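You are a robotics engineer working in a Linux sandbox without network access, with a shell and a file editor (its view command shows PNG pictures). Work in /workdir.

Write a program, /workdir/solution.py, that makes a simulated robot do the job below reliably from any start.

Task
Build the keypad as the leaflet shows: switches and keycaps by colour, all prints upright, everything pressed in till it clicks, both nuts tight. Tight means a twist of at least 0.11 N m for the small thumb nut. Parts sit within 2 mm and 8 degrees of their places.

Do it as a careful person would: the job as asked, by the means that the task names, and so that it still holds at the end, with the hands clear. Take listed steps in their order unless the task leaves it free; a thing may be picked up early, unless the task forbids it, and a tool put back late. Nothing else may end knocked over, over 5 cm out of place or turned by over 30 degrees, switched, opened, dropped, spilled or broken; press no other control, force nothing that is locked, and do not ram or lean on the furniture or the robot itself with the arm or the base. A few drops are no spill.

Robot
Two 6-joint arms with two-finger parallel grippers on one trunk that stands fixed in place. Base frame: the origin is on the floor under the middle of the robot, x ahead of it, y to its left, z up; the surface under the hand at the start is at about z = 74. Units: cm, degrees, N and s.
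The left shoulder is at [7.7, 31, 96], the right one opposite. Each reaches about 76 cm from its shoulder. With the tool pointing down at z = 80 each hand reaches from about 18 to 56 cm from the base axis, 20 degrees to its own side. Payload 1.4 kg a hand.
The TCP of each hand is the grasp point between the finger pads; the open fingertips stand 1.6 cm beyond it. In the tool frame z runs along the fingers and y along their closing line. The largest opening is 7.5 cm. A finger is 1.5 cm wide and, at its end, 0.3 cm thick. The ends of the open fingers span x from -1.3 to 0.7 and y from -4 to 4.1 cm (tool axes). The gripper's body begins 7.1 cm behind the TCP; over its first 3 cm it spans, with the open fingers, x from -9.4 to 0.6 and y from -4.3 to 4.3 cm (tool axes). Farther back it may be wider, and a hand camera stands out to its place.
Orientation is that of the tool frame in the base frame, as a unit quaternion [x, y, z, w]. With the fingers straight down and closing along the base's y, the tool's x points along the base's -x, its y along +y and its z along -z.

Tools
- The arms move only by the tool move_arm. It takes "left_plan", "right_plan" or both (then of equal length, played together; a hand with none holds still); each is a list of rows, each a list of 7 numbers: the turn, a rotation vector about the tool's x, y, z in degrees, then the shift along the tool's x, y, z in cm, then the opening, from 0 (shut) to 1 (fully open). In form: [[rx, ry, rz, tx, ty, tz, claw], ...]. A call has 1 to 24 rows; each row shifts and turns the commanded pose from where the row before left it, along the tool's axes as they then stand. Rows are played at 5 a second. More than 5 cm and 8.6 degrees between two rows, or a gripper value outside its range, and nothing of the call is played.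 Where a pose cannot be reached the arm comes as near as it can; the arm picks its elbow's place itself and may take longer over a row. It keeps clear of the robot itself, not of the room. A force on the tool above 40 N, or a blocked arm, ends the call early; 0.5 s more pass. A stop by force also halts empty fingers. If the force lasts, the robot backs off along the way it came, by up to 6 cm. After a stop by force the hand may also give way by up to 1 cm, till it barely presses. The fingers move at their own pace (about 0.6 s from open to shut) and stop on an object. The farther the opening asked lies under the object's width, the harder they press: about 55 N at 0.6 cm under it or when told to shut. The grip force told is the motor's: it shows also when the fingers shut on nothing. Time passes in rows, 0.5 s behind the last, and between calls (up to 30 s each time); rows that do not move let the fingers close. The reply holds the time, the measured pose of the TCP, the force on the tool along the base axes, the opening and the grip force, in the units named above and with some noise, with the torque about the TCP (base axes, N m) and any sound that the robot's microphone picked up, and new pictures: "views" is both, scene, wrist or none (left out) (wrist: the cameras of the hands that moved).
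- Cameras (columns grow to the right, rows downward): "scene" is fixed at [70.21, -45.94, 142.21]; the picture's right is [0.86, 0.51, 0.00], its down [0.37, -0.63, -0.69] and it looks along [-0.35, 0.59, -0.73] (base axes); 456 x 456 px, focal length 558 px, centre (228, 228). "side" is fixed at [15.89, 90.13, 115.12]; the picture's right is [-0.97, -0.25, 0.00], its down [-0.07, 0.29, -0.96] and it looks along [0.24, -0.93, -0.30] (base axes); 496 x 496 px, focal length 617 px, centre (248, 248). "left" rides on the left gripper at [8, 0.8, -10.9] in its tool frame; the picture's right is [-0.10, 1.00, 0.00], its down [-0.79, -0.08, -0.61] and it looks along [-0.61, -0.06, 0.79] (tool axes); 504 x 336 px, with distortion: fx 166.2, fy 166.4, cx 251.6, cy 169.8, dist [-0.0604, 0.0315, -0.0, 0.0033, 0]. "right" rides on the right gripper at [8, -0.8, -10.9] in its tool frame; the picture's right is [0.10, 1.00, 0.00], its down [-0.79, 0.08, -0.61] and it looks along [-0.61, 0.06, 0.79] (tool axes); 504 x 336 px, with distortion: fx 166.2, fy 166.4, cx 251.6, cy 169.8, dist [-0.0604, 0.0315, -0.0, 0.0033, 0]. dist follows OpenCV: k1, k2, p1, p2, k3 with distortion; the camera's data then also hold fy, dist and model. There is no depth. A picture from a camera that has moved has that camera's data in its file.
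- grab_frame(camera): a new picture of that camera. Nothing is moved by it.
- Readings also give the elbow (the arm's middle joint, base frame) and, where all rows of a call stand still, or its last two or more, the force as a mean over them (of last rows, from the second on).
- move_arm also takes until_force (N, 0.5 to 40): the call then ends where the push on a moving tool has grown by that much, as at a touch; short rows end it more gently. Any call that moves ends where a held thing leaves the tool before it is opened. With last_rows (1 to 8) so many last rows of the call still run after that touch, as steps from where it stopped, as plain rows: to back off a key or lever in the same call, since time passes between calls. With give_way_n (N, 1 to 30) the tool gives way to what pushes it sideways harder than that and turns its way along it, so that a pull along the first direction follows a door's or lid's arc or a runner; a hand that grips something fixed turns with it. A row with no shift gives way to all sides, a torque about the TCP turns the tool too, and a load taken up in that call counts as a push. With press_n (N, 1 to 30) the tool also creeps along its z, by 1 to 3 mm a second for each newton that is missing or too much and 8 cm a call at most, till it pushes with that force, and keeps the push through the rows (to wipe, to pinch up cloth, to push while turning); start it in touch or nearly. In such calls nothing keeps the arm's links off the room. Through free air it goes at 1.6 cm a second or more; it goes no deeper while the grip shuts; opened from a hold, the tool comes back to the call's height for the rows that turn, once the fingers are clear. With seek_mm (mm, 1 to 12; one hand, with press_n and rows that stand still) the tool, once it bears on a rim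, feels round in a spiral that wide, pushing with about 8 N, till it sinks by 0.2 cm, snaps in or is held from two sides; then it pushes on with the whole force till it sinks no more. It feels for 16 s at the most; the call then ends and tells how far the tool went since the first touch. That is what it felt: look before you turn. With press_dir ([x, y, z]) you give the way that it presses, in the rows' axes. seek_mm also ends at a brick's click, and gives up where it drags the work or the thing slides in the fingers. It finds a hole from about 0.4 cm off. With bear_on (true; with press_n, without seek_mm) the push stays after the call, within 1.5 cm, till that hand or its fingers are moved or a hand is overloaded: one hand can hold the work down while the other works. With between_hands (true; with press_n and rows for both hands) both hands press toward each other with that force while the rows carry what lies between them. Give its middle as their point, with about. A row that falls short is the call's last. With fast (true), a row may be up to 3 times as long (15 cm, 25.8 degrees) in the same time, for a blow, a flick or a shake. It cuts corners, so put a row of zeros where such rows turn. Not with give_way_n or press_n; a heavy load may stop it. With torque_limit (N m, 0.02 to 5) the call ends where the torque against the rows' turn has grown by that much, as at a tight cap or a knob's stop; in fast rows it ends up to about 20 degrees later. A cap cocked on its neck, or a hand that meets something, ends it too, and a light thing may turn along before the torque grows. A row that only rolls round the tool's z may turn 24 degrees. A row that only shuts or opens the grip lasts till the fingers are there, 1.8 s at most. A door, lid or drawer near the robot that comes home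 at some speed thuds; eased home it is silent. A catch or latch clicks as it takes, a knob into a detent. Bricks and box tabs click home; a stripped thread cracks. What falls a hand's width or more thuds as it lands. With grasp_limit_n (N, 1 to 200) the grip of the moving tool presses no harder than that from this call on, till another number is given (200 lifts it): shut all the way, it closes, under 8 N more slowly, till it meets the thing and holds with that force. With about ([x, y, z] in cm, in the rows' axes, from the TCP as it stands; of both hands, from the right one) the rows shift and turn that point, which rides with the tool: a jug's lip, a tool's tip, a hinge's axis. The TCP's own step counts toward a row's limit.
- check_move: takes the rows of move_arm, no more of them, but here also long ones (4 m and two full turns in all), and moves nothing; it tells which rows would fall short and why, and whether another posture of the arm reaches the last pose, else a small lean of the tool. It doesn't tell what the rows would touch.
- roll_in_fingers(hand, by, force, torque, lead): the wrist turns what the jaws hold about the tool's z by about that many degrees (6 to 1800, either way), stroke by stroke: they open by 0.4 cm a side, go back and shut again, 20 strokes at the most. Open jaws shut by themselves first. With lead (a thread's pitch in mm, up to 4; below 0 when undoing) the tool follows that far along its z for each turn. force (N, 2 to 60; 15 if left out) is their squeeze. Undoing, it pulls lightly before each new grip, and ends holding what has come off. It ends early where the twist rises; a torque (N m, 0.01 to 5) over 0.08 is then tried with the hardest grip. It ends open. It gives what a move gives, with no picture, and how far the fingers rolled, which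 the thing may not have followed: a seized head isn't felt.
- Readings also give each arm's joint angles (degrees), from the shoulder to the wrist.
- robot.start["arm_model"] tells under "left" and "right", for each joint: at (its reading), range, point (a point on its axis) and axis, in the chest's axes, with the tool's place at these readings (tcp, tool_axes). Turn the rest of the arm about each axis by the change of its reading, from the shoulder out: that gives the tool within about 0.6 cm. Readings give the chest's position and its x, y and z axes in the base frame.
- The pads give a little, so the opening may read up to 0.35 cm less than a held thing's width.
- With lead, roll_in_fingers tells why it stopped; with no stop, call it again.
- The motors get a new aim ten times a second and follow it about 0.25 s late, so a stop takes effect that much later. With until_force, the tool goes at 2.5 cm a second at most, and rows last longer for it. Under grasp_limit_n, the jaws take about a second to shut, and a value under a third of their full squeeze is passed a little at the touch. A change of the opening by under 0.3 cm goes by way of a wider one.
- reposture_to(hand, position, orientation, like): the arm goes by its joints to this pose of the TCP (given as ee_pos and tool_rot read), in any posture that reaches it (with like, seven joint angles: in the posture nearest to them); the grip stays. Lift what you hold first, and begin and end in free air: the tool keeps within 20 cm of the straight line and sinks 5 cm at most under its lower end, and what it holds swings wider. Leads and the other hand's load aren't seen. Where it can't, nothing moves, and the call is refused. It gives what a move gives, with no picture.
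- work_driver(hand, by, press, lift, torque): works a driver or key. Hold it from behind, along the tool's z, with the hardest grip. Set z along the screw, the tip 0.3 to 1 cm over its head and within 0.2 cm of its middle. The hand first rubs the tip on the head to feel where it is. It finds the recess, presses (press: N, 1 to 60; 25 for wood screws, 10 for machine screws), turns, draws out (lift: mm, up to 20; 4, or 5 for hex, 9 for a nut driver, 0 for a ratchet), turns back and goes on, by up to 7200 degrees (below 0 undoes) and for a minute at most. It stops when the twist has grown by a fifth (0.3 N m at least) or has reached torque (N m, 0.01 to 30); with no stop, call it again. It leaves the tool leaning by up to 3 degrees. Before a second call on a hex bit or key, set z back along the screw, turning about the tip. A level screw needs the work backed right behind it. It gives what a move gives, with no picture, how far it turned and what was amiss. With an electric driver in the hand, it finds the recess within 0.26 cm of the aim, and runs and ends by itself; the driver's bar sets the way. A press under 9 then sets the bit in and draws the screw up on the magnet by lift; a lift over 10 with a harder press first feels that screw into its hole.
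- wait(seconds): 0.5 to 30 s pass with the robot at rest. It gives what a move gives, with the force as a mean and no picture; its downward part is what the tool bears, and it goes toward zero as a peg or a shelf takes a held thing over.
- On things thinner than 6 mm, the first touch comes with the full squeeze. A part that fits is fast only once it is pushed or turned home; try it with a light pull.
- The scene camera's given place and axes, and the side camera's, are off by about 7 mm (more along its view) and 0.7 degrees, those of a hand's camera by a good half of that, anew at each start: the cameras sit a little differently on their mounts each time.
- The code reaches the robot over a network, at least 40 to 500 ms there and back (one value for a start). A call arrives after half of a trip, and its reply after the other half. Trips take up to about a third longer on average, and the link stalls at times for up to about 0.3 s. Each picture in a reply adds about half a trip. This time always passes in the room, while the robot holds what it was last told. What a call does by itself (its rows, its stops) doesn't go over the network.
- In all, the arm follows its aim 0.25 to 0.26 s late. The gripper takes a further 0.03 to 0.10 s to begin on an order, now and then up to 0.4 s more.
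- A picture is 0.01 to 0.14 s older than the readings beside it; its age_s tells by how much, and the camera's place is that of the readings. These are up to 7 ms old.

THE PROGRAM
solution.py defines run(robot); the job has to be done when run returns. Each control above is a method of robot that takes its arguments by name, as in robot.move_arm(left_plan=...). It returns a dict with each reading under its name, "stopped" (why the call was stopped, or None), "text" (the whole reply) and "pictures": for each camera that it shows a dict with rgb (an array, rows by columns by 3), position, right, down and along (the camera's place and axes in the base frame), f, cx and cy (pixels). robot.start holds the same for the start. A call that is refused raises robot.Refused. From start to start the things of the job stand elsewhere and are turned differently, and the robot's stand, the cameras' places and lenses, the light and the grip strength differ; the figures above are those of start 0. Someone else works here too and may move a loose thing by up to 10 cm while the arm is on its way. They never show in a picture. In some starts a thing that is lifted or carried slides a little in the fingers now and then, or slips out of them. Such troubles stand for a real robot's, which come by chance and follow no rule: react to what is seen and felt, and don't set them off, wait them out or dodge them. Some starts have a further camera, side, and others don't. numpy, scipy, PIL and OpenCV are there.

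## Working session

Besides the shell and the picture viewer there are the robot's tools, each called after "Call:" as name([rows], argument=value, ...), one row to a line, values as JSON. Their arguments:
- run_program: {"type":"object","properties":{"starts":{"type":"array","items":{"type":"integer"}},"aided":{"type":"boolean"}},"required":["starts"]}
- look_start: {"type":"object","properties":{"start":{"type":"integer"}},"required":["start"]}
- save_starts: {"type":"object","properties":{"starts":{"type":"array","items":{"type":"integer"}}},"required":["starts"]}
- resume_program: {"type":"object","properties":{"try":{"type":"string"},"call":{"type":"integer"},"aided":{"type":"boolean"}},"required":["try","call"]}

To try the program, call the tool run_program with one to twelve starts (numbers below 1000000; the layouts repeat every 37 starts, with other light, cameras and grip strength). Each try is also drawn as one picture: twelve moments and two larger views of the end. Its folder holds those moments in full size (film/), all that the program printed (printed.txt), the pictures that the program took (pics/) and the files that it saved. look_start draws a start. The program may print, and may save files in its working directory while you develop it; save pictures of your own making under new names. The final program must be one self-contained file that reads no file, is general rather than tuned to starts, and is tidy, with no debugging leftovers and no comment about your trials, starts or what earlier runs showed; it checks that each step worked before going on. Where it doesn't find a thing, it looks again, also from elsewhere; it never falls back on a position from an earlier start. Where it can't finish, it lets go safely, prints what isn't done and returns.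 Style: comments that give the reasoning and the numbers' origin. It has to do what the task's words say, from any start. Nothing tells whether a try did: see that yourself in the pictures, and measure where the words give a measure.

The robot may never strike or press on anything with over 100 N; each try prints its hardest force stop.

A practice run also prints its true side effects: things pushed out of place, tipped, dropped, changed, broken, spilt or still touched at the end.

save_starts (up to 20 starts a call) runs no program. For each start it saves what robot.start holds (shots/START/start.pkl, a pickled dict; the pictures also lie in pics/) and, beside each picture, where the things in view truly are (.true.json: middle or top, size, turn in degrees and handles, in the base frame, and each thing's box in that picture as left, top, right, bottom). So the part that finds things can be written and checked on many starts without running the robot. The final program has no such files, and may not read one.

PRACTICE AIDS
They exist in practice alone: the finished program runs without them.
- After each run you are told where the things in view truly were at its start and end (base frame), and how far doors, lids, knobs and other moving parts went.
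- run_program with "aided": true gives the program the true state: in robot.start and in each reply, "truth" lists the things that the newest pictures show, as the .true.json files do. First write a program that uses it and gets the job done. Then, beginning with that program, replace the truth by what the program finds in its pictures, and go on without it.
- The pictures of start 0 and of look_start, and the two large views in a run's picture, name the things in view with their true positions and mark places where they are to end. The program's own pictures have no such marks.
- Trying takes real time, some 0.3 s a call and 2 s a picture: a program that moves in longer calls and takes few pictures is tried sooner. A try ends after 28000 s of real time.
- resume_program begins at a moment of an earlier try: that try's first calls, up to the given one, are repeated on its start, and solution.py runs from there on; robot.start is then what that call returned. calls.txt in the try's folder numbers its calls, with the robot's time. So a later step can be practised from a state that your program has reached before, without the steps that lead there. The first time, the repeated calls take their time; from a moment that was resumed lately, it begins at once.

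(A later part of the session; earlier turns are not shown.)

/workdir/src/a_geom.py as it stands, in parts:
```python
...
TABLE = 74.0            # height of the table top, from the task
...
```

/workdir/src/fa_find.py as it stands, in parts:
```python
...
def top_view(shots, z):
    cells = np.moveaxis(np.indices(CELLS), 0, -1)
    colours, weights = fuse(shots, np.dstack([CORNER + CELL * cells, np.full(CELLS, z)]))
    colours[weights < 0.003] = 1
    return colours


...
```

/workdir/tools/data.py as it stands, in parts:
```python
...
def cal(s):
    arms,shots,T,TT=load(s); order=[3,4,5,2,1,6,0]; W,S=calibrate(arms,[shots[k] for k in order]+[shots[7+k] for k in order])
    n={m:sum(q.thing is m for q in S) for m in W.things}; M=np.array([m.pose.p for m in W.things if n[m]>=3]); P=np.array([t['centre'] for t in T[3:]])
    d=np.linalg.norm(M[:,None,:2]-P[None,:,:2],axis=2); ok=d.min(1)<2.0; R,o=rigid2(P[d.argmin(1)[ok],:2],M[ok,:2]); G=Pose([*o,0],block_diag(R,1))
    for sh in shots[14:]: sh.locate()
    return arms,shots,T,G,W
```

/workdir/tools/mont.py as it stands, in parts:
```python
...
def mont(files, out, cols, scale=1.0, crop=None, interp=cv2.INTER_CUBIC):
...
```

```bash
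cd /workdir; cat exp/p0.py exp/p7a.py exp/p8.py exp/p9.py exp/d1.py exp/dbg.py; cat tools/data.py tools/lib.py tools/s10.py tools/mont.py
```

```text
class Counted:
    """dev wrapper: counts calls, logs the texts"""
    def __init__(s,r): s.r=r; s.n=0; s.start=r.start; s.Refused=r.Refused; s.truth=r.start.get('truth')
    def __getattr__(s,k):
        f=getattr(s.r,k)
        def g(**kw):
            rep=f(**kw); s.n+=1
            if rep.get('truth'): s.truth=rep['truth']
            open('texts.txt','a').write(f"--- {s.n} {k} {({a:b for a,b in kw.items() if 'plan' not in a})}\n"+'\n'.join(l for l in rep['text'].split('\n') if not l.startswith(('chest','truth')) and 'elbow' not in l)+'\n')
            return rep
        return g
SHOTS=[]
def keep(shot,tag,items):
    SHOTS.append(dict(tag=tag,rgb=shot.rgb.astype(np.uint8),pose=(shot.pose.p,shot.pose.R),mount=(shot.mount.p,shot.mount.R),opening=shot.opening,focal=shot.focal,centre=shot.centre,lens=shot.lens,items=[(k,P.p,P.R) for k,P in items]))
    cv2.imwrite(f'dbg_{len(SHOTS):03d}_{tag}.png',draw(shot,[(SHAPES[k],P) for k,P in items],3))
    pickle.dump(SHOTS,open('shots.pkl','wb'))
def setup(robot,k):
    st=pickle.load(open(f'/workdir/shots/{k}/start.pkl','rb')); robot.start=dict(robot.start,arm_model=st['arm_model'])
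    arms={n:Arm(robot,n) for n in('left','right')}; E=pickle.load(open(f'/workdir/v/err{k}.pkl','rb'))
    for n,a in arms.items(): a.errors=E[n]
    return arms
def park(a):
    a.move(a.leant(Pose([*a.tool.p[:2],max(86,a.tool.p[2])],a.tool.R)))
    a.move(Pose([24,a.side*38,94],DOWN),pace=9)
def grasp_of(o,t,gz,gx=0):
    R=about_z(o)@about_y(-t)@DOWN
    return Pose(np.array([gx,0,gz+0.55*np.sin(np.radians(t))])-R@[0.15,0,TIP],R)
def settle(a,pose,tol=0.06,tries=6,tag=''):
    for k in range(tries):
        d=pose.minus(a.tool); e=max(norm(d[3:]),norm(d[:3])*7)
        if e<tol: break
        a.shift(d)
    d=pose.minus(a.tool); say('  settle',tag,k,np.degrees(d[:3]),d[3:])
def in_hand(a,shot,kind,held):
    tool=shot.pose*shot.mount.inv(); room=shot.pose; shot.pose=shot.mount
    held=a.first; f=Fit(shot,SHAPES[kind],held,[0.02,0.03,0.03,0.3,0.05,0.05],4.5); shot.pose=room
    d=f.pose.minus(held); say('  in hand',kind,'share',f.share,f.count,np.degrees(d[:3]),d[3:],'sd',np.sqrt(np.diag(np.linalg.pinv(f.info)))[3:])
    return f.pose
GZ=dict(board=-0.2,plate=0.0,nut=0.25,display=0.7,controller=0.75,switch=0.55,cap=0.15,knob=0.4)
WID=dict(board=5.6,plate=5.6,nut=1.6,display=1.9,controller=1.8,switch=1.6,cap=1.8,knob=2.0)
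def pick(a,th,o,t=0,gz=None,**kw):
    G=grasp_of(o,t,GZ[th.kind] if gz is None else gz); op=min(7.5,WID[th.kind]+1.6)
    a.move(a.leant((th.pose*G).raised(6)),opening=op,pace=9); a.move((th.pose*G).raised(3),rest=1)
    s=a.look(); sp=[0.02,0.02,0.03,0.3,0.3,0.15] if th.kind in('board','plate') else [0.003,0.003,0.1 if th.kind not in('nut','knob') else 1e-4,0.3,0.3,0.03]
    f=Fit(s,th.shape,th.pose,sp,6); say('pick',th.name,ps(th.pose),'->',ps(f.pose),f.share,f.count); th.pose=f.pose; keep(s,'pick_'+th.kind,[(th.kind,th.pose)])
    T=th.pose*G; a.move(T.raised(0.6),pace=2); d=T.raised(0.6).minus(a.tool); a.shift(d+[0,0,0,0,0,-0.5],pace=1); settle(a,T,0.08,4)
    held=a.tool.inv()*th.pose; a.grip(0,**kw); say('  grip',a.opening,a.reply[a.name+'_finger_force'],'F',a.force)
    nominal=G.inv(); a.first=held=Pose([held.p[0],0,held.p[2]],nominal.R)
    a.move(T.raised(2),pace=1.5); a.move(a.leant(T.raised(5)),rest=1); s=a.look(); held=in_hand(a,s,th.kind,held); keep(s,'held_'+th.kind,[(th.kind,a.tool*held)])
    return held
def pad_shape(pad): return sum((SHAPES[k].at(P) for k,P in pad[1:]),SHAPES[pad[0][0]].at(pad[0][1]))
def align(a,kind,held,base,pad,seat,lift,rounds=3):
    sh=pad_shape(pad)
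    for k in range(rounds+1):
        s=a.look(); held=in_hand(a,s,kind,held)
        f=Fit(s,sh,standing(*base.pose.p[:2],base.pose.yaw),[0.004,0.004,0.02,0.3,0.3,0.1],4.5,behind=SHAPES[kind].at(a.tool*held)); base.pose=f.pose
        T=(base.pose*seat).raised(lift)*held.inv(); d=(base.pose*seat).raised(lift).minus(a.tool*held)
        say('  align',kind,ps(f.pose),f.share,f.count,'sd',np.sqrt(np.diag(np.linalg.pinv(f.info)))[2:]*[57,1,1,1],'miss',np.degrees(d[:3]),d[3:])
        keep(s,'align_'+kind,[(kind,a.tool*held)]+[(q,base.pose*P) for q,P in pad])
        if k==rounds or (norm(d[3:5])<0.06 and abs(d[2])<(0.005 if kind in('board','plate') else 0.03)): break
        settle(a,T,0.05,6)
    return held
def status(a,tag,held=None,base=None,seat=None):
    r=a.reply; extra=[l for l in r['text'].split('\n') if not l.startswith(('left','right','time','chest','truth','stopped'))]
    d=(base.pose*seat).inv()*(a.tool*held) if held else None
    say(' ',tag,'n',a.robot.n,'t',r['time_s'],'stop',r['stopped'],'F',a.force,'w',a.opening,'rel',d and (d.p,round(d.yaw,1),round(d.tilt,1)),extra)
def truth(robot,*names):
    robot.grab_frame(camera='scene')
    say('  TRUTH',[(t['name'],t['centre'],t['yaw'],t['tilt'],t['foot_top_z']) for t in robot.truth if any(n in t['name'] for n in names)])
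LAG=[]
_call=Arm.call
def call(self,rows,**o):
    q0=self.chain.inverse(self.read,self.joints)[0]; r=_call(self,rows,**o)
    if self.aim is not self.read and not o.get('press_n'):
        LAG.append((self.name,q0,self.chain.inverse(self.read,self.joints)[0],self.chain.inverse(self.aim,self.joints)[0],len(rows),self.force,self.opening)); pickle.dump(LAG,open('lag.pkl','wb'))
    return r
Arm.call=call
def tool_call(a,name,**kw):
    a.note(getattr(a.robot,name)(hand=a.name,**kw)); a.aim=a.read; a.claw=min(1,a.opening/7.5)
    say(' ',name,kw,'n',a.robot.n,'t',a.reply['time_s'],'stop',a.reply['stopped'],ps(a.tool),'q',a.joints,'w',a.opening,'F',a.force,a.reply[a.name+'_torque'],[l for l in a.reply['text'].split('\n') if not l.startswith(('left','right','time','chest','truth','stopped'))])
NONE=Shape([],[]); REC=[]
def resync(a):
    # estimate the hidden aim: mean reading over opposite approaches
    E=[]
    for s in(1,-1,1,-1):
        d=s*np.array([0.03,0.03,0.04,1.0,1.0,2.0]); a0=a.aim; a.follow([a0.nudged(d),a0.nudged(d),a0.nudged(d/2),a0],1); E.append(a.read.minus(a.aim))
    say('resync',np.mean(E,0)); a.aim=a.aim.nudged(np.mean(E,0)-[0,0,0,0,0,-0.15])
def pick2(a,th,g):
    G=g.tool; op=min(7.5,g.width+1.4)
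    a.move(a.leant((th.pose*G).raised(6)),opening=op,pace=9); a.move((th.pose*G).raised(2.5),rest=1)
    s=a.look(); sp=[0.02,0.02,0.03,0.3,0.3,0.15] if th.kind in('board','plate') else [0.003,0.003,0.1 if th.kind not in('nut','knob') else 1e-4,0.3,0.3,0.03]
    f=Fit(s,th.shape,th.pose,sp,6); say('pick',th.name,a.name,g.heading,g.lean,ps(th.pose),'->',ps(f.pose),f.share,f.count); th.pose=f.pose; keep(s,'pick_'+th.kind,[(th.kind,th.pose)])
    T=th.pose*G; a.move(T.raised(0.6),pace=2); d=T.raised(0.6).minus(a.tool); a.shift(d+[0,0,0,0,0,-0.55],pace=1); settle(a,T,0.1,3)
    held=a.tool.inv()*th.pose; a.grip(0); say('  grip',a.opening,'F',a.force)
    a.first=held=Pose([held.p[0],0,held.p[2]],G.inv().R)
    a.move(T.raised(2.5),pace=1.5,rest=1); s=a.look(); held=in_hand(a,s,th.kind,held); keep(s,'held_'+th.kind,[(th.kind,a.tool*held)]); a.move(a.leant(T.raised(6)))
    return held
E2=np.eye(6)[1]; SHAKE=np.array([0.5,0,0,0.9,0.8,0.8])
def correction(a,goal):
    J=a.chain.forward(a.joints)[1]; W=np.array([4,4,8,1,1,1.]); st=np.zeros(6); c=[0,1,3,4,5]
    st[c]=np.linalg.lstsq((J*W[:,None])[:,c],goal.minus(a.tool)*W,rcond=None)[0]; st[1]=0
    return st
def landing(a,goal):
    J=a.chain.forward(a.joints)[1][:,1]; d=a.tool.minus(goal); return d-J*d[5]/J[5]
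def rt(a,goal,d): o=about_z(a.bearing(goal.p)); return np.r_[d[3:]@o,np.degrees(d[:3]@o)]
def taps(a,goal,S,held,rim,shake,n,deep=0.2):
    q=a.solve(goal)[1]; cmd=q.copy(); sg=1
    a.glide(q-3.2*E2,4)
    for k in range(n):
        for i in range(3 if k==0 else 1):
            sg=-sg; a.play([cmd-2.4*E2+sg*SHAKE*shake,cmd-2.4*E2-0.4*sg*SHAKE*shake,cmd-2.4*E2][:3 if shake else 2]); pre=landing(a,goal); h=a.tool.p[2]-goal.p[2]
            if k==0 and i<2: cmd+=(0.9,0.6)[i]*correction(a,goal); say('    hover',rt(a,goal,pre),h)
        a.play([cmd-0.6*E2,cmd+0.6*E2,cmd+1.6*E2]); d=a.tool.minus(goal); r=((a.tool*held).p-S.p)@S.R
        inside=d[5]<-deep; say('  tap',shake,k,'pre',rt(a,goal,pre)[[0,1,5]],'h',h,'land',rt(a,goal,d),'rel',r,'F',a.force[2],'IN' if inside else '','snap' if 'snap' in a.heard else '')
        REC.append((shake,k,rt(a,goal,pre),rt(a,goal,d),r,inside)); pickle.dump(REC,open('rec.pkl','wb'))
        if inside: return True
        off=np.r_[RNG.normal(0,min(0.08,0.015*k),2),0]; cmd+=0.4*correction(a,goal.moved(off))
def sink(a,z,force,rows=3):
    T=a.tool; q=a.solve(Pose([*T.p[:2],z],T.R))[1]; a.glide(q+a.lead(q,force),rows,1)
def turn_nut(a,base,xy,robot):
    S=base.pose*Pose([*xy,2.9]); best=(0,)
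    for lean in(0,8,16,24):
        ok=[]; b=a.bearing(S.p)
        for h in range(-120,121,5):
            q=a.solve(standing(*S.p[:2],b,S.p[2])*Grasp(a,'nut',h,lean).tool)[1]; ok.append(q is not None and q[2]>30 and abs(q[5])<113)
        lab,n=ndimage.label(ok)
        for i in range(n):
            H=np.arange(-120,121,5)[lab==i+1]; sc=(H[-1]-H[0])/(1+lean/20)
            if sc>best[0]: best=(sc,lean,H[-1],H[0])
    _,lean,h0,h1=best; say('stroke',best); z=S.p[2]
    def Q(h,f=0):
        q=a.solve(standing(*S.p[:2],b,z)*Grasp(a,'nut',h,lean).tool)[1]; return q+a.lead(q,f)
    def miss(h): return rt(a,S,a.tool.minus(standing(*S.p[:2],b,z)*Grasp(a,'nut',h,lean).tool))
    def st(tag,h): say('   ',tag,'t',a.reply['time_s'],'stop',a.reply['stopped'],'miss',miss(h),'lag',a.lag,'w',a.opening,'F',a.force,'T',a.reply[a.name+'_torque'],[l for l in a.heard.split('\n') if 'heard' in l])
    def tr():
        robot.grab_frame(camera='scene'); n=min((t for t in robot.truth if 'nut' in t['name']),key=lambda t:norm(np.array(t['centre'])-S.p)); B=robot.truth[0]
        say('    nut',n['centre'],n['yaw'],n['tilt'],n['foot_top_z'],'base',B['centre'],B['yaw']); return n,B
    a.grip(2.9); a.move(standing(*S.p[:2],b,z)*Grasp(a,'nut',h0,lean).tool,pace=9); n0,B0=tr(); n=int(np.ceil((h0-h1)/22)); total=0
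    for k in range(26):
        st('back',h0); a.claw=0; a.play([a.command],grasp_limit_n=20)
        a.play([Q(h,3) for h in np.linspace(h0,h1,n+1)],1,fast=True); st('turned',h1)
        n1,B=tr(); adv=(n0['yaw']-n1['yaw'])%360; total+=adv; say('  stroke',k,'adv',adv,'total',total); n0=n1; z=max(76.45,z-0.07*adv/360)
        done=abs(B['yaw']-B0['yaw'])>3 or (k>2 and adv<0.5*(h0-h1))
        a.play([Q(h1)]); a.claw=2.9/7.5; a.play([Q(h1)])
        if done: break
        a.play([Q(h) for h in np.linspace(h1,h0,n+1)[1:]],1,fast=True)
    a.shift([0,0,3],rest=1); s=a.look(); f=Fit(s,SHAPES['plate'],standing(*B['centre'][:2],B['yaw'],76),[0.004,0.004,0.02,0.3,0.3,0.1],6); keep(s,'nut',[('plate',f.pose)]); S=f.pose*Pose([*xy,0.45]); z=76.5
    say('CHECKPOINT',robot.n); h=(h0+h1)/2+30
    for force in(3,15):
        a.move((standing(*S.p[:2],b,z)*Grasp(a,'nut',h,lean).tool).raised(2)); a.glide(Q(h),4); a.claw=0; a.play([a.command],1,grasp_limit_n=200); a.glide(Q(h,force),2,2); st('gripped',h)
        for i in range(10):
            h-=1.0 if i<7 else 3; a.play([Q(h,force)],3); st('twist',h)
        tr(); a.glide(Q(h),2); a.claw=2.9/7.5; a.play([Q(h)]); a.shift([0,0,2])
RNG=np.random.default_rng(0)
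def run(robot):
    robot=Counted(robot); k={41:15,42:8,35:0}[int(robot.truth[0]['centre'][0]+0.01)]; arms=setup(robot,k); L,R=arms['left'],arms['right']
    things=truth_things(robot.truth); get=lambda k,c=None:[t for t in things if t.kind==k]
    base=get('base')[0]; pad=[('base',Pose())]; park(L); park(R); last=None
    for th,seat,rimz,trials in((get('board')[0],Pose([0,0,1.77]),3.3,3),(get('plate')[0],Pose([0,0,2.0]),3.85,2),(get('nut')[1],Pose([*STUDS[1],2.9]),3.3,4)):
        kind=th.kind; cost,g,h=best_grasps([L,R] if kind!='nut' else [R],kind,th.pose,base.pose*seat,NONE,NONE); a=g.arm
        if last not in(None,a): park(last)
        last=a; seat=seat*Pose(R=about_z(h.heading-g.heading)); rim=rimz-seat.p[2]
        def measure(behind=None):
            s=a.look(); f=Fit(s,pad_shape(pad),standing(*base.pose.p[:2],base.pose.yaw),[0.004,0.004,0.02,0.3,0.3,0.05],4.5,behind=behind); base.pose=f.pose
            say('  pad',ps(f.pose),f.share); keep(s,'pad_'+kind,[(q,base.pose*P) for q,P in pad])
        if kind!='nut': a.move(a.leant((base.pose*seat).raised(6)*g.tool),opening=7); a.move((base.pose*seat).raised(rim+1)*g.tool,rest=1); measure(); a.move(a.leant(a.tool.raised(4)))
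        held=pick2(a,th,g); held=Pose(held.p,held.R if kind!='nut' else a.first.R)
        a.move(a.leant((base.pose*seat).raised(6)*held.inv())); a.move((base.pose*seat).raised(rim+1)*held.inv(),rest=1,pace=2)
        for t in range(trials):
            if kind=='nut': measure(th.shape.at(a.tool*held))
            S=base.pose*seat; ok=taps(a,S.raised(rim)*held.inv(),Pose(S.p,base.pose.R),held,rim,(t+k)%2,14,0.2 if kind=='nut' else 0.35)
            if t<trials-1 or not ok: a.glide(a.command-4*E2,3)
        if not ok: ok=taps(a,S.raised(rim)*held.inv(),Pose(S.p,base.pose.R),held,rim,1,20,0.2 if kind=='nut' else 0.35)
        if not ok: say('FAILED'); return
        for i in range(2): sink(a,(S*held.inv()).p[2],5); say('  sunk',((a.tool*held).p-S.p)@base.pose.R,a.force)
        a.glide(a.joints,2)
        if kind=='nut': pad=[('plate',Pose([0,0,2.0]))]; say('CHECKPOINT',robot.n); turn_nut(a,base,STUDS[1],robot); break
        a.grip(7); a.shift([0,0,4],rest=1); truth(robot,'base',kind); pad=pad+[(kind,seat)] if kind=='board' else [('plate',seat)]; say('CHECKPOINT',robot.n)
def run(robot):
    robot=Counted(robot); arms=setup(robot,15); a=arms['right']; a.claw=2.9/7.5
    a.shift([0,0,3],rest=1); resync(a)
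    def tr():
        robot.grab_frame(camera='scene'); n=min((t for t in robot.truth if 'nut' in t['name']),key=lambda t:norm(np.array(t['centre'])-[39.4,-9.6,77])); B=robot.truth[0]
        say('      nut',n['centre'],n['yaw'],n['tilt'],n['foot_top_z'],'base',B['centre'],B['yaw']); return n,B
    def st(tag): say('   ',tag,'t',a.reply['time_s'],'stop',a.reply['stopped'],'miss',rt(a,S,a.tool.minus(P(h))),'lag',a.lag,'w',a.opening,'F',a.force,'T',a.reply['right_torque'],[l for l in a.reply['text'].split('\n') if not l.startswith(('left','right','time','chest','truth','stopped'))])
    n,B=tr(); base=standing(*B['centre'][:2],B['yaw']); b=a.bearing(np.array(n['centre'])); z=76.6
    def P(h): return standing(*S.p[:2],b,z)*Grasp(a,'nut',h,0).tool
    def Q(h,f=0): q=a.solve(P(h))[1]; return q+a.lead(q,f)
    def find(h):
        global S
        a.move(P(h).raised(2.5),rest=1); n,B=tr(); s=a.look(); f=Fit(s,SHAPES['plate'],standing(*B['centre'][:2],B['yaw'],76),[0.004,0.004,0.02,0.3,0.3,0.1],6); keep(s,'nut',[('plate',f.pose)]); S=f.pose*Pose([*STUDS[1],0.45]); say('plate',ps(f.pose),f.share)
        a.move(P(h).raised(0.8),pace=2); a.shift(P(h).raised(0.8).minus(a.tool)+[0,0,0,0,0,-0.7],pace=1); settle(a,P(h),0.1,3)
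        return a.command-Q(h)
    global S
    S=base*Pose([*STUDS[1],2.5]); h=30
    for force in(0,10):
        off=find(h); a.claw=0; a.play([a.command],1,grasp_limit_n=200); a.glide(Q(h,force)+off,2,3); st('gripped')
        for i in range(10):
            h-=0.7 if i<6 else 2.5; a.play([Q(h,force)+off],3); st('twist %.1f'%h)
            if i in(3,5,7,9): tr()
        a.glide(Q(h)+off,2); a.claw=2.9/7.5; a.play([Q(h)+off]); a.shift([0,0,2])
    h=30; off=find(h); a.claw=0; a.play([a.command],1); st('gripped')
    a.play([Q(x)+off for x in np.linspace(h,h-20,21)[1:]],torque_limit=0.2); st('torque_limit'); tr(); a.grip(2.9); a.shift([0,0,2]); resync(a)
    off=find(h); tool_call(a,'roll_in_fingers',by=30,force=30,torque=0.2,lead=0.7); tr(); a.shift([0,0,2]); resync(a)
    h=0; off=find(h); a.claw=0; a.play([a.command],3); st('gripped')
    for i in range(8):
        h+=0.7 if i<6 else 2.5; a.play([Q(h)+off],3); st('undo %.1f'%h)
    tr(); a.grip(2.9); a.shift([0,0,4],rest=1); say('round test',ps(a.read),ps(a.aim))
    for i in range(6): a.call([[0,0,0.04,0.004,0,0,a.claw]]*24)
    say('round test',ps(a.read),ps(a.aim))
SURVEY=[(30,26,91,0,0),(44,23,90,70,0),(46,12,87,-80,0),(41,3,87,0,0),(31,5,87,75,0),(36,12,86,-20,24),(27,15,89,-60,0)]
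def run(robot):
    robot=Counted(robot); arms={n:Arm(robot,n) for n in('left','right')}; LOG=[dict(tag='start',rep=robot.start)]; T={}
    def note(tr):
        for t in tr or []: T[(t['name'],round(t['centre'][0]),round(t['centre'][1]))]=t
    def look(a,tag):
        r=robot.grab_frame(camera=a.name); note(r.get('truth')); LOG.append(dict(tag=tag,arm=a.name,rep=a.reply,pic=r['pictures'][a.name],aim=(a.aim.p,a.aim.R)))
    note(robot.truth)
    for a in arms.values(): a.move(Pose([24,a.side*38,94],DOWN),pace=9)
    for a in arms.values():
        for x,y,z,roll,lean in SURVEY:
            p=np.array([x,a.side*y,z]); P=a.leant(Pose(p,about_z(a.bearing(p))@about_y(-lean)@about_z(a.side*roll)@DOWN)); ok=a.move(P,pace=9,rest=1)
            if not ok or 'reach' in a.heard: print('survey',a.name,x,y,a.heard[-200:])
            look(a,'survey')
        a.move(Pose([24,a.side*38,94],DOWN),pace=9)
    r=robot.grab_frame(camera='scene'); LOG.append(dict(tag='scene',pic=r['pictures']['scene']))
    want=[t for t in T.values() if any(w in t['name'] for w in('keycap','module'))]; by=[t for t in T.values() if t['name']=='keypad base'][0]['centre']
    for a in arms.values():
        mine=[t for t in want if (t['centre'][1]>0)==(a.side>0)]
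        for t in sorted(mine,key=lambda t:t['centre'][0]):
            p=np.array([*t['centre'][:2],79.5]); roll=np.random.default_rng(int(p[0]*10)).uniform(-45,45); P=a.leant(Pose(p,about_z(a.bearing(p)+roll)@DOWN))
            try:
                a.move(a.leant(P.raised(6)),opening=3.2,pace=9); ok=a.move(P,rest=1)
                if not ok or 'reach' in a.heard: print('close',a.name,p,a.heard[-200:])
                look(a,t['name']); a.move(a.leant(P.raised(6)))
            except Trouble as e: print(e)
        if mine: a.move(Pose([24,a.side*38,94],DOWN),pace=9)
    pickle.dump((LOG,list(T.values())),open('log.pkl','wb'))
    if abs(by[0]-35.6)<0.06 and abs(by[1]-3.5)<0.06:
        a=arms['right']; a.move(Pose([32,-28,92],DOWN)); resync(a); resync(a)
        for x in([0.149,0.0149,0.049,0.0149,0.149,0.004],[0.004,0.149,0.0149,0.149,0.004,0.0149],[0.02,0.03,0.149,0,0,0],[0,0,0,0.024,0.034,0.014]):
            x=np.array(x)
            for i in range(8): a.call([[*(23*x),1]]+[[*(-x),1]]*23)
            say('row',x*1000); a0=a.aim; resync(a); d=a0.inv()*a.aim; say('  off',np.degrees(turn_vector(d.R)),d.p)
import pickle,time,os
np.set_printoptions(precision=2, suppress=True, linewidth=170)
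def kind_of(name):
    for k,w in(('base','base'),('board','board'),('plate','plate'),('nut','nut'),('knob','knob'),('display','display'),('controller','controller'),('switch','key switch'),('cap','keycap')):
        if w in name: return k
def draw(shot,items,sc=2,crop=None):
    im=cv2.resize(shot.rgb[:,:,::-1].astype(np.uint8),None,fx=sc,fy=sc,interpolation=cv2.INTER_CUBIC)
    for sh,pose,*col in items:
        s=sh.seen_from(pose.inv()(shot.pose.p)); u=shot.project(pose(s[:,:3]))
        for a in u[shot.clear(u)]: cv2.circle(im,tuple(np.round((a+0.5)*sc-0.5).astype(int)),0 if sc<4 else 1,col[0] if col else(255,0,255),-1)
    return im if crop is None else im[crop[1]*sc:crop[3]*sc,crop[0]*sc:crop[2]*sc]
def truth_things(T):
    return [Thing(kind_of(t['name']),standing(*t['centre'][:2],t['yaw'],t['foot_top_z'][0]),t['name'].split()[0] if 'key' in t['name'].split()[1][:3] else None) for t in T if kind_of(t['name'])]
def say(*a):
    open('log.txt','a').write(' '.join(f'{x:.2f}' if isinstance(x,float) else str(x) for x in a)+'\n')
def ps(P): return f'[{P.p[0]:.2f} {P.p[1]:.2f} {P.p[2]:.2f} yaw {P.yaw:.1f} tilt {P.tilt:.1f}]'
exec(open('/workdir/tools/lib.py').read())
STARTS=(37,38,39,40,41,42,43,44,46,47,48,49)
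def load(s):
    L,T=pickle.load(open(f'/workdir/runs/019_start{s}/log.pkl','rb')); st=L[0]['rep']; rob=FakeRobot(st)
    arms=[Arm(rob,n) for n in('left','right')]; shots=[]
    for e in L:
        if 'arm' in e:
            a=arms[e['arm']=='right']; a.note(e['rep']); sh=Shot(e['pic'],a); sh.tag=e['tag']; shots.append(sh)
    for a in arms:
        mine=[s for s in shots[:14] if s.arm is a]; a.share=a.find_mount(mine); a.table_colour=table_colour(mine)
    for sh in shots: sh.mask_gripper(); sh.locate()
    return arms,shots,st['truth'],T
def rigid2(A,B):
    a,b=A.mean(0),B.mean(0); U,_,V=np.linalg.svd((B-b).T@(A-a)); R=U@V; return R,b-R@a
def cal(s):
    arms,shots,T,TT=load(s); order=[3,4,5,2,1,6,0]; W,S=calibrate(arms,[shots[k] for k in order]+[shots[7+k] for k in order])
    n={m:sum(q.thing is m for q in S) for m in W.things}; M=np.array([m.pose.p for m in W.things if n[m]>=3]); P=np.array([t['centre'] for t in T[3:]])
    d=np.linalg.norm(M[:,None,:2]-P[None,:,:2],axis=2); ok=d.min(1)<2.0; R,o=rigid2(P[d.argmin(1)[ok],:2],M[ok,:2]); G=Pose([*o,0],block_diag(R,1))
    for sh in shots[14:]: sh.locate()
    return arms,shots,T,G,W
import glob,pickle,sys,json,time,os
sys.path.insert(0,'/workdir/tools')
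from mont import mont
for f in sorted(glob.glob('/workdir/src/*.py')): exec(compile(open(f).read(),f,'exec'))
np.set_printoptions(precision=2, suppress=True, linewidth=170)
exec(open('/workdir/exp/dbg.py').read())
class FakeRobot:
    def __init__(s,start): s.start=start
exec(open('/workdir/tools/data.py').read())
for s in STARTS[int(sys.argv[1])::2]:
    arms,shots,T,G,W=cal(s); t0=time.time(); TT=truth_things(T); known=[]; out=f'{s} '
    for k in(2,1,0):
        th=Thing(TT[k].kind,Pose()); DBG.clear(); th.pose=find_long(shots[:14],th,[t.pose for t in known]); P=G*TT[k].pose; known.append(th)
        d=sorted(DBG,key=lambda d:-d[2]); out+=f"{th.kind} {norm((th.pose.p-P.p)[:2]):.2f} {wrap(th.pose.yaw-P.yaw):.0f} {[float(x[2]) for x in d[:3]]}; "
    t1=time.time(); F=find_small(shots[:14],SMALL_PARTS,known); left=list(SMALL_PARTS); rest=[]; low=[]
    for sc,th in F:
        near=[t for t in TT if norm(((G*t.pose).p-th.pose.p)[:2])<0.9]; tag='' if near and near[0].name==th.name else '?' if not near else '!'+near[0].name
        if (th.kind,th.colour) in left:
            left.remove((th.kind,th.colour))
            if sc<0.8 or tag[:1]=='!': low.append(f'{th.name}{tag} {sc:.2f}')
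        elif sc>0.4: rest.append(f'{th.name}{tag} {sc:.2f} {th.pose.p[:2].round()}')
    print(out,'t %.1f %.1f'%(t1-t0,time.time()-t1),'\n   low',low,'missing',left,'\n   rest',rest)
import sys, cv2, numpy as np
def mont(files, out, cols, scale=1.0, crop=None, interp=cv2.INTER_CUBIC):
    ims=[]
    for f in files:
        im=cv2.imread(f) if isinstance(f,str) else f
        if crop: im=im[crop[1]:crop[3],crop[0]:crop[2]]
        im=cv2.resize(im,None,fx=scale,fy=scale,interpolation=interp if scale>=1 else cv2.INTER_AREA)
        if isinstance(f,str):
            cv2.putText(im,'/'.join(f.split('/')[-3:]).replace('/pics',''),(3,12),0,0.4,(0,255,255),1)
        ims.append(im)
    h=max(i.shape[0] for i in ims); w=max(i.shape[1] for i in ims)
    rows=(len(ims)+cols-1)//cols
    M=np.zeros((rows*h,cols*w,3),np.uint8)
    for k,i in enumerate(ims):
        M[k//cols*h:k//cols*h+i.shape[0],k%cols*w:k%cols*w+i.shape[1]]=i
    cv2.imwrite(out,M)
if __name__=='__main__':
    out=sys.argv[1]; cols=int(sys.argv[2]); sc=float(sys.argv[3]); a=sys.argv[4:]
    crop=None
    if a[0].startswith('crop='):
        crop=[int(x) for x in a[0][5:].split(',')]; a=a[1:]
    mont(a,out,cols,sc,crop)
```

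```bash
cd /workdir; ls runs; ls runs/019_start37 runs/019_start37/film; ls v | head -50; cat tools/dims.py; cat shots/3/pics/*scene*.true.json | head -c 2500
```

```text
004_start15
005_start0
006_start0
006_start15
006_start29
006_start8
007_start0
008_start15
009_start15
010_start0
010_start15
010_start8
011_start15
011_start8
012_start15
013_start15
013_start8
014_start15
014_start8
015_start15
015_start8
016_start15
017_start0
017_start15
017_start8
018_start15
019_start37
019_start38
019_start39
019_start40
019_start41
019_start42
019_start43
019_start44
019_start46
019_start47
019_start48
019_start49
runs/019_start37:
calls.txt
film
film.png
lag.pkl
log.pkl
log.txt
pics
printed.txt
solution.py
texts.txt

runs/019_start37/film:
00_0s.png
01_18s.png
02_36s.png
03_50s.png
04_67s.png
05_84s.png
06_109s.png
07_139s.png
08_173s.png
09_208s.png
10_249s.png
11_296s.png
a.png
b.png
c.png
err0.pkl
err15.pkl
err8.pkl
err_006_start0.pkl
err_006_start15.pkl
err_006_start8.pkl
mount.pkl
o0
o1
poses.pkl
poses2.pkl
small0.pkl
small1.pkl
tex_board.png
tex_plate.png
tops.pkl
exec(open('/workdir/tools/lib.py').read())
P={(r,k):Pose(p,R) for r,k,n,p,R,sh in pickle.load(open('v/poses2.pkl','rb')) if sh>0.55}
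sets=[]
for runs in(('006_start0','007_start0'),('006_start15',),('006_start8',)):
    Ls=[pickle.load(open(f'runs/{run}/log.pkl','rb')) for run in runs]; st=Ls[0][0]['rep']; rob=FakeRobot(st)
    arms={n:Arm(rob,n) for n in('left','right')}
    for n,a in arms.items(): a.find_mount(a.shot_of(st['pictures'][n]))
    things=truth_things(st['truth']); shots=[]
    for th in things: th.spread=th.spread.copy(); th.spread[3:5]=0.1; th.spread[2]=0.02
    for run,L in zip(runs,Ls):
        for k,e in enumerate(L):
            if (run,k) in P or (run[2]=='7' and 'c' in e):
                a=arms[e['arm']]; a.note(e['rep']); s=a.shot_of(e['rep']['pictures'][e['arm']]); s.known=(run,k) in P; s.tag=e['tag']; s.c=e.get('c')
                if s.known: s.pose=P[run,k]
                shots.append(s)
    sets.append((arms,things,shots))
V={k:np.array(v,float) for k,v in DIMS.items()}; V0={k:v.copy() for k,v in V.items()}
for it in range(3):
    SH={k:make(k,v) for k,v in V.items()}; acc={k:[] for k in V}
    for arms,things,shots in sets:
        S=[]
        for th in things: th.shape=SH[th.kind]
        for s in shots:
            if not s.known:
                if it==0: continue
                s.pose=s.arm.corrected(s.read,s.joints)[0]*s.arm.mount
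                world=sum((t.shape.at(t.pose) for t in things[1:]),things[0].shape.at(things[0].pose)); p=s.pose.p
                f=Fit(s,world.at(Pose(-p)),Pose(p),[0.01]*3+[0.3]*3,4.5); s.pose=(f.pose*Pose(-p)).inv()*s.pose
                if f.share<0.4: continue
                s.known=True
            for th in things:
                f=Fit(s,th.shape,th.pose,[0.01,0.01,0.05,0.1,0.1,0.1],3)
                if f.share>0.4 and f.count>10 and f.in_view>0.3: S.append(Sighting(s,th,f))
        adjust(list(arms.values()),S,4)
        for q in S:
            s,th=q.shot,q.thing
            f=Fit(s,th.shape,th.pose,[1e-5]*6,2 if it>0 else 3)
            if f.count>8: acc[th.kind].append((s,th,f.last,f.share))
    for k,v in V.items():
        if not acc[k]: continue
        base=SH[k].samples; index={r.tobytes():i for i,r in enumerate(base)}; D=[]
        for j in range(len(v)):
            for h in(1e-5,-1e-5):
                m=make(k,v+h*np.eye(len(v))[j]).samples
                if m.shape==base.shape: D.append((m[:,:3]-base[:,:3])/h); break
            else: D.append(0*base[:,:3])
        D=np.array(D); ths=list(dict.fromkeys(a[1] for a in acc[k])); N=len(v)+6*len(ths); H=np.zeros((N,N)); g=np.zeros(N)
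        for s,th,(px,nn,res,w,J,sm),_ in acc[k]:
            ii=[index[r.tobytes()] for r in sm]; Jv=np.einsum('vna,na->nv',D[:,ii]@th.pose.R.T,J[:,3:]); A=np.c_[Jv,J]; o=len(v)+6*ths.index(th); ix=np.r_[:len(v),o:o+6]
            H[np.ix_(ix,ix)]+=(A.T*w)@A/0.2; g[ix]+=(A.T*w)@res/0.2
        pr=np.r_[np.full(len(v),0.1),np.concatenate([t.spread*[1,1,1,1,1,0.2] for t in ths])]**-2; g[:len(v)]+=pr[:len(v)]*(V0[k]-v)
        d=np.linalg.solve(H+np.diag(pr),g); V[k]=v+d[:len(v)]
        for i,t in enumerate(ths): t.pose=t.pose.nudged(d[len(v)+6*i:][:6])
        if it==2: print(it,k,len(acc[k]),'share %.2f'%np.mean([a[3] for a in acc[k]]),V[k].round(2).tolist())
for arms,things,shots in sets:
    sl=np.array([s.slip for s in shots if s.known]); print('slip',np.degrees(sl[:,:3].std(0)),sl[:,3:].std(0)); print(np.array([th.pose.minus(th.first)*[57,57,57,1,1,1] for th in things])[:3])
for (arms,_,_),k in zip(sets,(0,15,8)): pickle.dump({n:a.errors for n,a in arms.items()},open(f'v/err{k}.pkl','wb'))
arms,things,shots=sets[0]
pickle.dump({n:a.errors for n,a in arms.items()},open('v/err0.pkl','wb'))
ims=[]
for s in shots:
    if s.c is not None and s.known:
        u=s.project(s.c[None])[0].astype(int); u=np.clip(u,[32,26],[472,310]); c=(u[0]-32,u[1]-26,u[0]+32,u[1]+26)
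        ims.append(draw(s,[(t.shape,t.pose) for t in things],4,c))
mont(ims[:30],'v/a.png',6,1.0)
{"time_s": 0.0, "things": [{"name": "keypad base", "centre": [36.0, -7.2, 75.7], "size": [17.8, 5.6, 3.3], "yaw": -90.0, "tilt": 0, "foot_top_z": [74.0, 77.3], "box": [207, 200, 313, 266]}, {"name": "keypad circuit board", "centre": [22.5, -8.4, 76.2], "size": [16.8, 5.6, 2.1], "yaw": 77.0, "tilt": 0, "foot_top_z": [75.2, 77.3], "box": [237, 147, 327, 207]}, {"name": "switch plate", "centre": [34.5, -22.6, 75.2], "size": [16.8, 5.6, 0.5], "yaw": -166.0, "tilt": 6, "foot_top_z": [74.0, 76.4], "box": [160, 158, 209, 240]}, {"name": "small thumb nut", "centre": [50.1, 5.7, 74.5], "size": [1.6, 1.6, 1.1], "yaw": -74.0, "tilt": 0, "foot_top_z": [74.0, 75.1], "box": [294, 325, 305, 336]}, {"name": "black knob", "centre": [42.8, -1.2, 74.7], "size": [2.0, 2.0, 1.5], "yaw": -151.0, "tilt": 0, "foot_top_z": [74.0, 75.5], "box": [270, 270, 282, 284]}, {"name": "small thumb nut", "centre": [64.8, -27.2, 74.5], "size": [1.6, 1.6, 1.1], "yaw": 117.0, "tilt": 0, "foot_top_z": [74.0, 75.1]}, {"name": "black knob", "centre": [43.4, -8.4, 74.7], "size": [2.0, 2.0, 1.5], "yaw": -8.0, "tilt": 0, "foot_top_z": [74.0, 75.5], "box": [230, 258, 242, 272]}, {"name": "blue display module", "centre": [29.9, -11.1, 74.6], "size": [4.0, 1.9, 1.3], "yaw": -87.0, "tilt": 0, "foot_top_z": [74.0, 75.3], "box": [241, 193, 264, 209]}, {"name": "purple controller module", "centre": [52.0, -14.0, 74.8], "size": [3.4, 1.8, 1.6], "yaw": -48.0, "tilt": 0, "foot_top_z": [74.0, 75.6], "box": [172, 285, 195, 303]}, {"name": "blue key switch", "centre": [33.6, 14.2, 74.8], "size": [1.6, 1.6, 1.5], "yaw": -89.0, "tilt": 0, "foot_top_z": [74.0, 75.5], "box": [375, 261, 386, 273]}, {"name": "blue keycap", "centre": [43.9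, -17.2, 74.5], "size": [1.8, 1.8, 1.1], "yaw": -88.0, "tilt": 0, "foot_top_z": [74.0, 75.1], "box": [182, 243, 195, 257]}, {"name": "green key switch", "centre": [29.9, -4.8, 74.8], "size": [1.6, 1.6, 1.5], "yaw": -158.0, "tilt": 0, "foot_top_z": [74.0, 75.5], "box": [280, 208, 289, 218]}, {"name": "green keycap", "centre": [48.7, -20.5, 74.5], "size": [1.8, 1.8, 1.1], "yaw": -79.0, "tilt": 0, "foot_top_z": [74.0, 75.1], "box": [153, 259, 165, 271]}, {"name": "yellow key switch", "centre": [51.9, -0.9, 74.8], "size": [1.6, 1.6, 1.5], "yaw": -127.0, "tilt": 0, "foot_top_z": [74.0, 75.5], "box": [251, 317, 264, 330]}, {"name": "yellow keycap", "centre": [32.6, -22.0, 74.5], "size": [1.8, 1.8, 1.1], "yaw": -98.0, "tilt": 0, "foot_top_z": [74.0, 75.1], "box": [190, 191, 198, 197]}, {"name
```

View /workdir/start0/pics/000_scene.png

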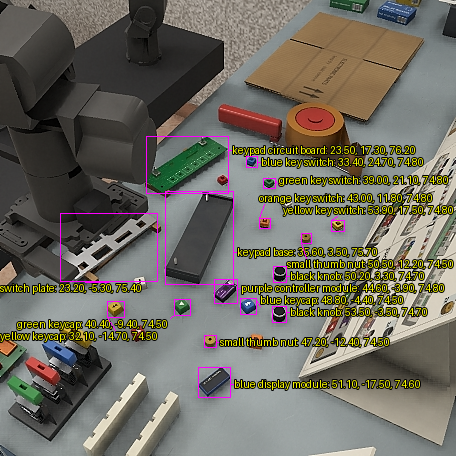

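```bash
cd /workdir; grep -l reposture runs/*/calls.txt | head; grep -h -A3 check_move runs/*/texts.txt | head -20; grep -h "out of reach" runs/*/texts.txt | head -3; sed -n '/stroke (/,$p' runs/017_start15/log.txt | head -24 | cut -c1-230; tail -12 runs/019_start37/log.txt | cut -c1-200; cat runs/018_start15/log.txt | cut -c1-260 | sed -n '1,22p;44,62p'
```

```text
--- 1 check_move {}
every row is in reach
--- 2 move_arm {'views': 'none'}
time_s: 1.0
left hand out of reach, approached as far as the arm can: row 1 (row 1: the arm would meet the robot's body; short by 2.1 cm and 0.0 degrees)
left hand out of reach, approached as far as the arm can: row 1 (row 1: the arm would meet the robot's body; short by 1.4 cm and 1.0 degrees)
left hand out of reach, approached as far as the arm can: row 1 (row 1: the arm would meet the robot's body; short by 0.8 cm and 0.0 degrees)
stroke (np.float64(230.0), 0, np.int64(115), np.int64(-115))
    nut [39.5, -9.6, 77.4] -91.00 0 [76.9, 78.0] base [41.0, -2.2, 75.7] -90.00
    back t 141.50 stop None miss [-0.16  0.   -0.36  0.1   0.5  -0.45] lag [ 0.02 -0.58  0.07  0.01  0.15 -0.43] w 2.87 F [ 0.9  1.9 -1.2] T [0.0, 0.02, -0.05] []
    turned t 147.40 stop None miss [ 0.05 -0.02 -0.47 -0.17  0.32  0.1 ] lag [-0.07 -0.1   0.76  0.4   0.59  0.06] w 1.45 F [0.5 0.1 0.2] T [0.03, 0.06, 0.0] []
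    nut [39.5, -9.6, 77.4] 36.00 0 [76.8, 77.9] base [41.0, -2.2, 75.7] -90.00
  stroke 0 adv 233.00 total 233.00
    back t 152.60 stop None miss [-0.05  0.12 -0.3  -0.2   0.83 -0.45] lag [-0.26 -1.    0.93 -0.8  -0.11 -0.71] w 2.96 F [ 1.7 -0.2 -0.6] T [-0.01, 0.02, -0.04] []
    turned t 158.80 stop None miss [ 0.03 -0.03 -0.46 -0.28  0.28  0.09] lag [-0.1  -0.01  0.66  0.45  0.49  0.03] w 1.43 F [1.3 1.4 0.2] T [-0.01, 0.01, 0.01] []
    nut [39.5, -9.6, 77.3] 165.00 0 [76.8, 77.9] base [41.0, -2.2, 75.7] -90.00
  stroke 1 adv 231.00 total 464.00
    back t 164.10 stop None miss [-0.12 -0.13 -0.36 -0.23  0.69  0.02] lag [ 0.11 -0.73  0.3  -0.28 -0.16  0.13] w 2.92 F [ 0.9  0.9 -0.4] T [-0.03, 0.01, 0.03] []
    turned t 169.40 stop None miss [ 0.09  0.06 -0.52 -0.24  0.17  0.09] lag [-0.23 -0.1   0.63  0.68  0.54 -0.1 ] w 1.43 F [1.8 1.7 1.4] T [-0.04, 0.06, -0.02] []
    nut [39.5, -9.6, 77.3] -62.00 0 [76.7, 77.8] base [41.0, -2.2, 75.7] -90.00
  stroke 2 adv 227.00 total 691.00
    back t 174.70 stop None miss [-0.2  -0.05 -0.39 -0.28  0.93 -0.34] lag [-0.05 -0.89  0.47 -0.55 -0.19 -0.39] w 2.92 F [ 1.2  0.3 -0.7] T [0.0, 0.04, 0.03] []
    turned t 181.80 stop None miss [ 0.04 -0.04 -0.53 -0.28  0.28 -0.07] lag [-0.09 -0.09  0.62  0.58  0.49 -0.13] w 1.43 F [-0.1  2.   2.1] T [-0.04, 0.01, 0.05] []
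    nut [39.4, -9.6, 77.2] 73.00 0 [76.7, 77.8] base [41.0, -2.2, 75.7] -90.00
  stroke 3 adv 225.00 total 916.00
    back t 187.00 stop None miss [-0.12  0.09 -0.33 -0.37  0.69 -0.2 ] lag [-0.29 -0.8   0.47 -0.41 -0.3  -0.5 ] w 2.92 F [ 0.9  0.4 -0.9] T [-0.03, -0.04, -0.02] []
    turned t 193.10 stop None miss [-0.02  0.06 -0.49 -0.41  0.35 -0.07] lag [-0.29  0.05  0.5   0.5   0.35 -0.33] w 1.43 F [-0.1 -0.2 -0.6] T [-0.04, 0.05, 0.03] []
    nut [39.4, -9.6, 77.2] -152.00 0 [76.6, 77.7] base [41.0, -2.2, 75.7] -90.00
  stroke 4 adv 225.00 total 1141.00
    back t 198.40 stop None miss [-0.04 -0.06 -0.31 -0.53  0.69 -0.57] lag [-0.14 -0.96  0.77 -0.57 -0.46 -0.71] w 2.92 F [ 0.4 -0.1  0. ] T [-0.02, -0.01, 0.0] []
    turned t 204.30 stop None miss [ 0.1   0.16 -0.42 -0.24 -0.19 -0.24] lag [-0.37  0.32  0.13  1.13  0.58 -0.58] w 1.43 F [1.9 1.9 1.7] T [-0.05, 0.13, 0.03] []
row [149.   14.9  49.   14.9 149.    4. ]
resync [ 0.    0.01 -0.   -0.9  -0.13 -0.85]
  off [-0.11  0.74  0.11] [ 0.9  -0.13  0.71]
row [  4.  149.   14.9 149.    4.   14.9]
resync [-0.01  0.   -0.01  0.2   0.7  -0.98]
  off [ 0.74 -0.    0.72] [-0.22  0.7   0.83]
row [ 20.  30. 149.   0.   0.   0.]
resync [-0.   -0.    0.   -0.09  0.04 -0.2 ]
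  off [ 0.03 -0.03 -0.26] [0.09 0.04 0.05]
row [ 0.  0.  0. 24. 34. 14.]
resync [ 0.    0.   -0.   -0.8   0.63 -0.85]
  off [-0.03  0.06  0.17] [0.8  0.62 0.71]
resync [ 0.01  0.02  0.01 -0.72  0.18 -0.32]
      nut [39.4, -9.6, 77.0] -128.00 0 [76.4, 77.5] base [41.0, -2.2, 75.7] -90.00
      nut [39.4, -9.6, 77.0] -128.00 0 [76.4, 77.5] base [41.0, -2.2, 75.7] -90.00
plate [40.99 -2.21 76.03 yaw -91.1 tilt 0.1] 0.94
  settle  0 [ 0.05 -0.1  -0.15] [-0.02 -0.    0.04]
    gripped t 270.40 stop None miss [ 0.05 -0.02 -0.05 -0.1   0.11  0.15] lag [ 0.    0.47  1.18 -0.63 -0.05  0.54] w 1.45 F [-0.1  0.5  2. ] T [0.0, 0.02, 0.05] []
    twist 29.3 t 271.90 stop None miss [ 0.03 -0.04 -0.05  0.01  0.11  0.69] lag [ 0.01  0.56  1.03 -0.56  0.06  1.1 ] w 1.45 F [-1.   0.1  0.7] T [0.03, 0.02, 0.07] []
    twist 28.6 t 273.40 stop None miss [ 0.05 -0.02 -0.05 -0.1   0.11  1.24] lag [-0.1   0.56  1.03 -0.55 -0.05  1.53] w 1.45 F [ 0.6 -0.1  1.9] T [0.04, 0.09, 0.09] []
    twist 27.9 t 274.90 stop None miss [ 0.03 -0.02 -0.05 -0.09  0.1   1.42] lag [-0.11  0.6   0.94 -0.51 -0.04  1.71] w 1.45 F [ 0.4 -0.8  1.6] T [0.02, 0.13, 0.15] []
    twist 27.2 t 276.40 stop None miss [ 0.03  0.01 -0.05 -0.09 -0.13  1.61] lag [-0.18  0.82  0.59 -0.14 -0.05  1.83] w 1.45 F [ 0.9 -0.9  3.7] T [0.11, 0.18, 0.09] []
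      nut [39.4, -9.6, 77.0] -129.00 0 [76.4, 77.5] base [41.0, -2.2, 75.7] -90.00
    twist 26.5 t 278.10 stop None miss [ 0.03 -0.04 -0.05 -0.08 -0.13  1.54] lag [-0.11  0.83  0.56 -0.12 -0.04  1.83] w 1.45 F [0.6 1.1 2.7] T [-0.01, 0.15, 0.17] []
    twist 25.8 t 279.60 stop None miss [-0.01 -0.04 -0.04 -0.06  0.08  1.42] lag [-0.09  0.7   0.78 -0.42 -0.02  1.73] w 1.45 F [ 0.1 -1.2  0.9] T [0.03, 0.11, 0.14] []
      nut [39.4, -9.6, 77.0] -131.00 0 [76.4, 77.5] base [41.0, -2.2, 75.7] -90.00
    twist 23.3 t 281.30 stop None miss [ 0.01 -0.04 -0.05 -0.05 -0.16  1.72] lag [-0.12  0.9   0.44 -0.03 -0.02  2.  ] w 1.45 F [ 0.1 -0.2  0.6] T [0.03, 0.07, 0.15] []
    twist 20.8 t 282.70 stop None miss [ 0.01 -0.04 -0.05 -0.24 -0.06  1.76] lag [-0.19  0.77  0.63 -0.21 -0.21  1.96] w 1.45 F [1.  0.  0.5] T [0.02, 0.19, 0.19] []
      nut [39.4, -9.6, 77.0] -135.00 0 [76.4, 77.5] base [40.9, -2.2, 75.7] -90.00
    twist 18.3 t 284.70 stop None miss [ 0.04 -0.02 -0.03 -0.2   0.03  1.6 ] lag [-0.19  0.64  0.93 -0.46 -0.16  1.81] w 1.46 F [ 0.7 -0.1  0.6] T [0.0, 0.09, 0.15] []
    twist 15.8 t 286.10 stop None miss [ 0.03 -0.04 -0.05 -0.2  -0.1   2.1 ] lag [-0.22  0.78  0.63 -0.17 -0.16  2.28] w 1.46 F [1.3 0.3 2.7] T [0.07, 0.14, 0.24] []
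      nut [39.4, -9.6, 77.0] -140.00 0 [76.4, 77.5] base [40.9, -2.2, 75.7] -90.00
      nut [39.4, -9.6, 77.0] -140.00 0 [76.4, 77.5] base [40.9, -2.2, 75.7] -90.00
plate [40.92 -2.27 76.18 yaw -91.0 tilt 0.1] 0.92
      nut [39.4, -9.6, 77.0] -151.00 0 [76.4, 77.5] base [40.9, -2.2, 75.7] -91.00
resync [ 0.    0.01  0.   -0.09  0.07  0.02]
      nut [39.4, -9.6, 77.0] -151.00 0 [76.4, 77.5] base [40.9, -2.2, 75.7] -91.00
plate [40.94 -2.28 76.09 yaw -91.1 tilt 0.1] 0.95
  settle  2 [ 0.05 -0.1   0.01] [-0.01  0.    0.22]
  roll_in_fingers {'by': 30, 'force': 30, 'torque': 0.2, 'lead': 0.7} n 83 t 353.80 stop the twist at the wrist rose to the torque asked for [39.43 -9.51 78.22 yaw -132.9 tilt 179.7] q [ 32.11  48.02  83.25  50.48  88.57 -14.22] w 2.41 F [ 0.6  0.1 -0.3] [-0.0
      nut [39.4, -9.6, 77.0] -152.00 0 [76.4, 77.5] base [40.9, -2.2, 75.7] -91.00
resync [-0.    0.   -0.01 -0.1  -0.07 -0.05]
      nut [39.4, -9.6, 77.0] -152.00 0 [76.4, 77.5] base [40.9, -2.2, 75.7] -91.00
plate [40.89 -2.25 76.08 yaw -91.1 tilt 0.1] 0.88
  settle  0 [-0.05  0.03 -0.11] [0.02 0.02 0.01]
    gripped t 367.00 stop None miss [-0.05 -0.02 -0.04 -0.19  0.   -0.01] lag [-0.24  0.2   0.73 -0.05 -0.62  0.18] w 1.46 F [1.5 1.2 1.7] T [0.03, -0.01, 0.08] ['stops so far: 1, the hardest at 40 N']
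    undo 0.7 t 368.50 stop None miss [-0.08 -0.03 -0.04 -0.05  0.08 -0.59] lag [-0.12  0.17  0.76 -0.13 -0.48 -0.28] w 1.46 F [-1.  -0.6  1.5] T [0.03, -0.05, -0.04] ['stops so far: 1, the hardest at 40 N']
    undo 1.4 t 370.00 stop None miss [-0.05 -0.02 -0.05 -0.11 -0.13 -1.07] lag [-0.1   0.32  0.52  0.19 -0.54 -0.75] w 1.46 F [1.4 1.5 2.6] T [-0.09, -0.04, -0.05] ['stops so far: 1, the hardest at 40 N']
    undo 2.1 t 371.50 stop None miss [-0.07 -0.   -0.05  0.02 -0.05 -1.41] lag [-0.04  0.27  0.58  0.09 -0.4  -1.03] w 1.46 F [-0.5  1.   1.9] T [-0.26, -0.04, -0.07] ['stops so far: 1, the hardest at 40 N']
    undo 2.8 t 372.90 stop None miss [-0.06  0.02 -0.05  0.1  -0.18 -1.61] lag [-0.03  0.36  0.44  0.26 -0.32 -1.21] w 1.46 F [0.5 1.1 0.9] T [-0.09, -0.07, -0.06] ['stops so far: 1, the hardest at 40 N']
    undo 3.5 t 374.40 stop None miss [-0.04  0.07 -0.04  0.23 -0.09 -1.72] lag [-0.03  0.25  0.65  0.07 -0.19 -1.32] w 1.46 F [1.  1.6 2. ] T [-0.11, -0.03, -0.11] ['stops so far: 1, the hardest at 40 N']
    undo 4.2 t 375.90 stop None miss [-0.04  0.04 -0.04  0.23 -0.09 -1.95] lag [ 0.04  0.26  0.65  0.07 -0.19 -1.49] w 1.46 F [0.5 0.9 3. ] T [-0.1, 0.08, -0.14] ['stops so far: 1, the hardest at 40 N']
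    undo 6.7 t 377.40 stop None miss [-0.04  0.1  -0.03  0.3  -0.2  -2.53] lag [ 0.04  0.33  0.54  0.21 -0.12 -2.07] w 1.46 F [0.2 2.  3.8] T [-0.1, 0.03, -0.21] ['stops so far: 1, the hardest at 40 N']
```

```bash
cd /workdir; cat > tools/s11.py <<'E'
exec(open('/workdir/tools/data.py').read())
ims=[]
for s in (37,38,41,42):
    arms,shots,T,G,W=cal(s); v=top_view(shots[:14],TABLE+1.0)
    ims.append((v*arms[0].table_colour).clip(0,255).astype(np.uint8)[::-1,::-1,::-1].copy())
mont(ims,'v/a.png',2,1.25)
E
OMP_NUM_THREADS=1 python tools/s11.py
```

```text
(no output)
```

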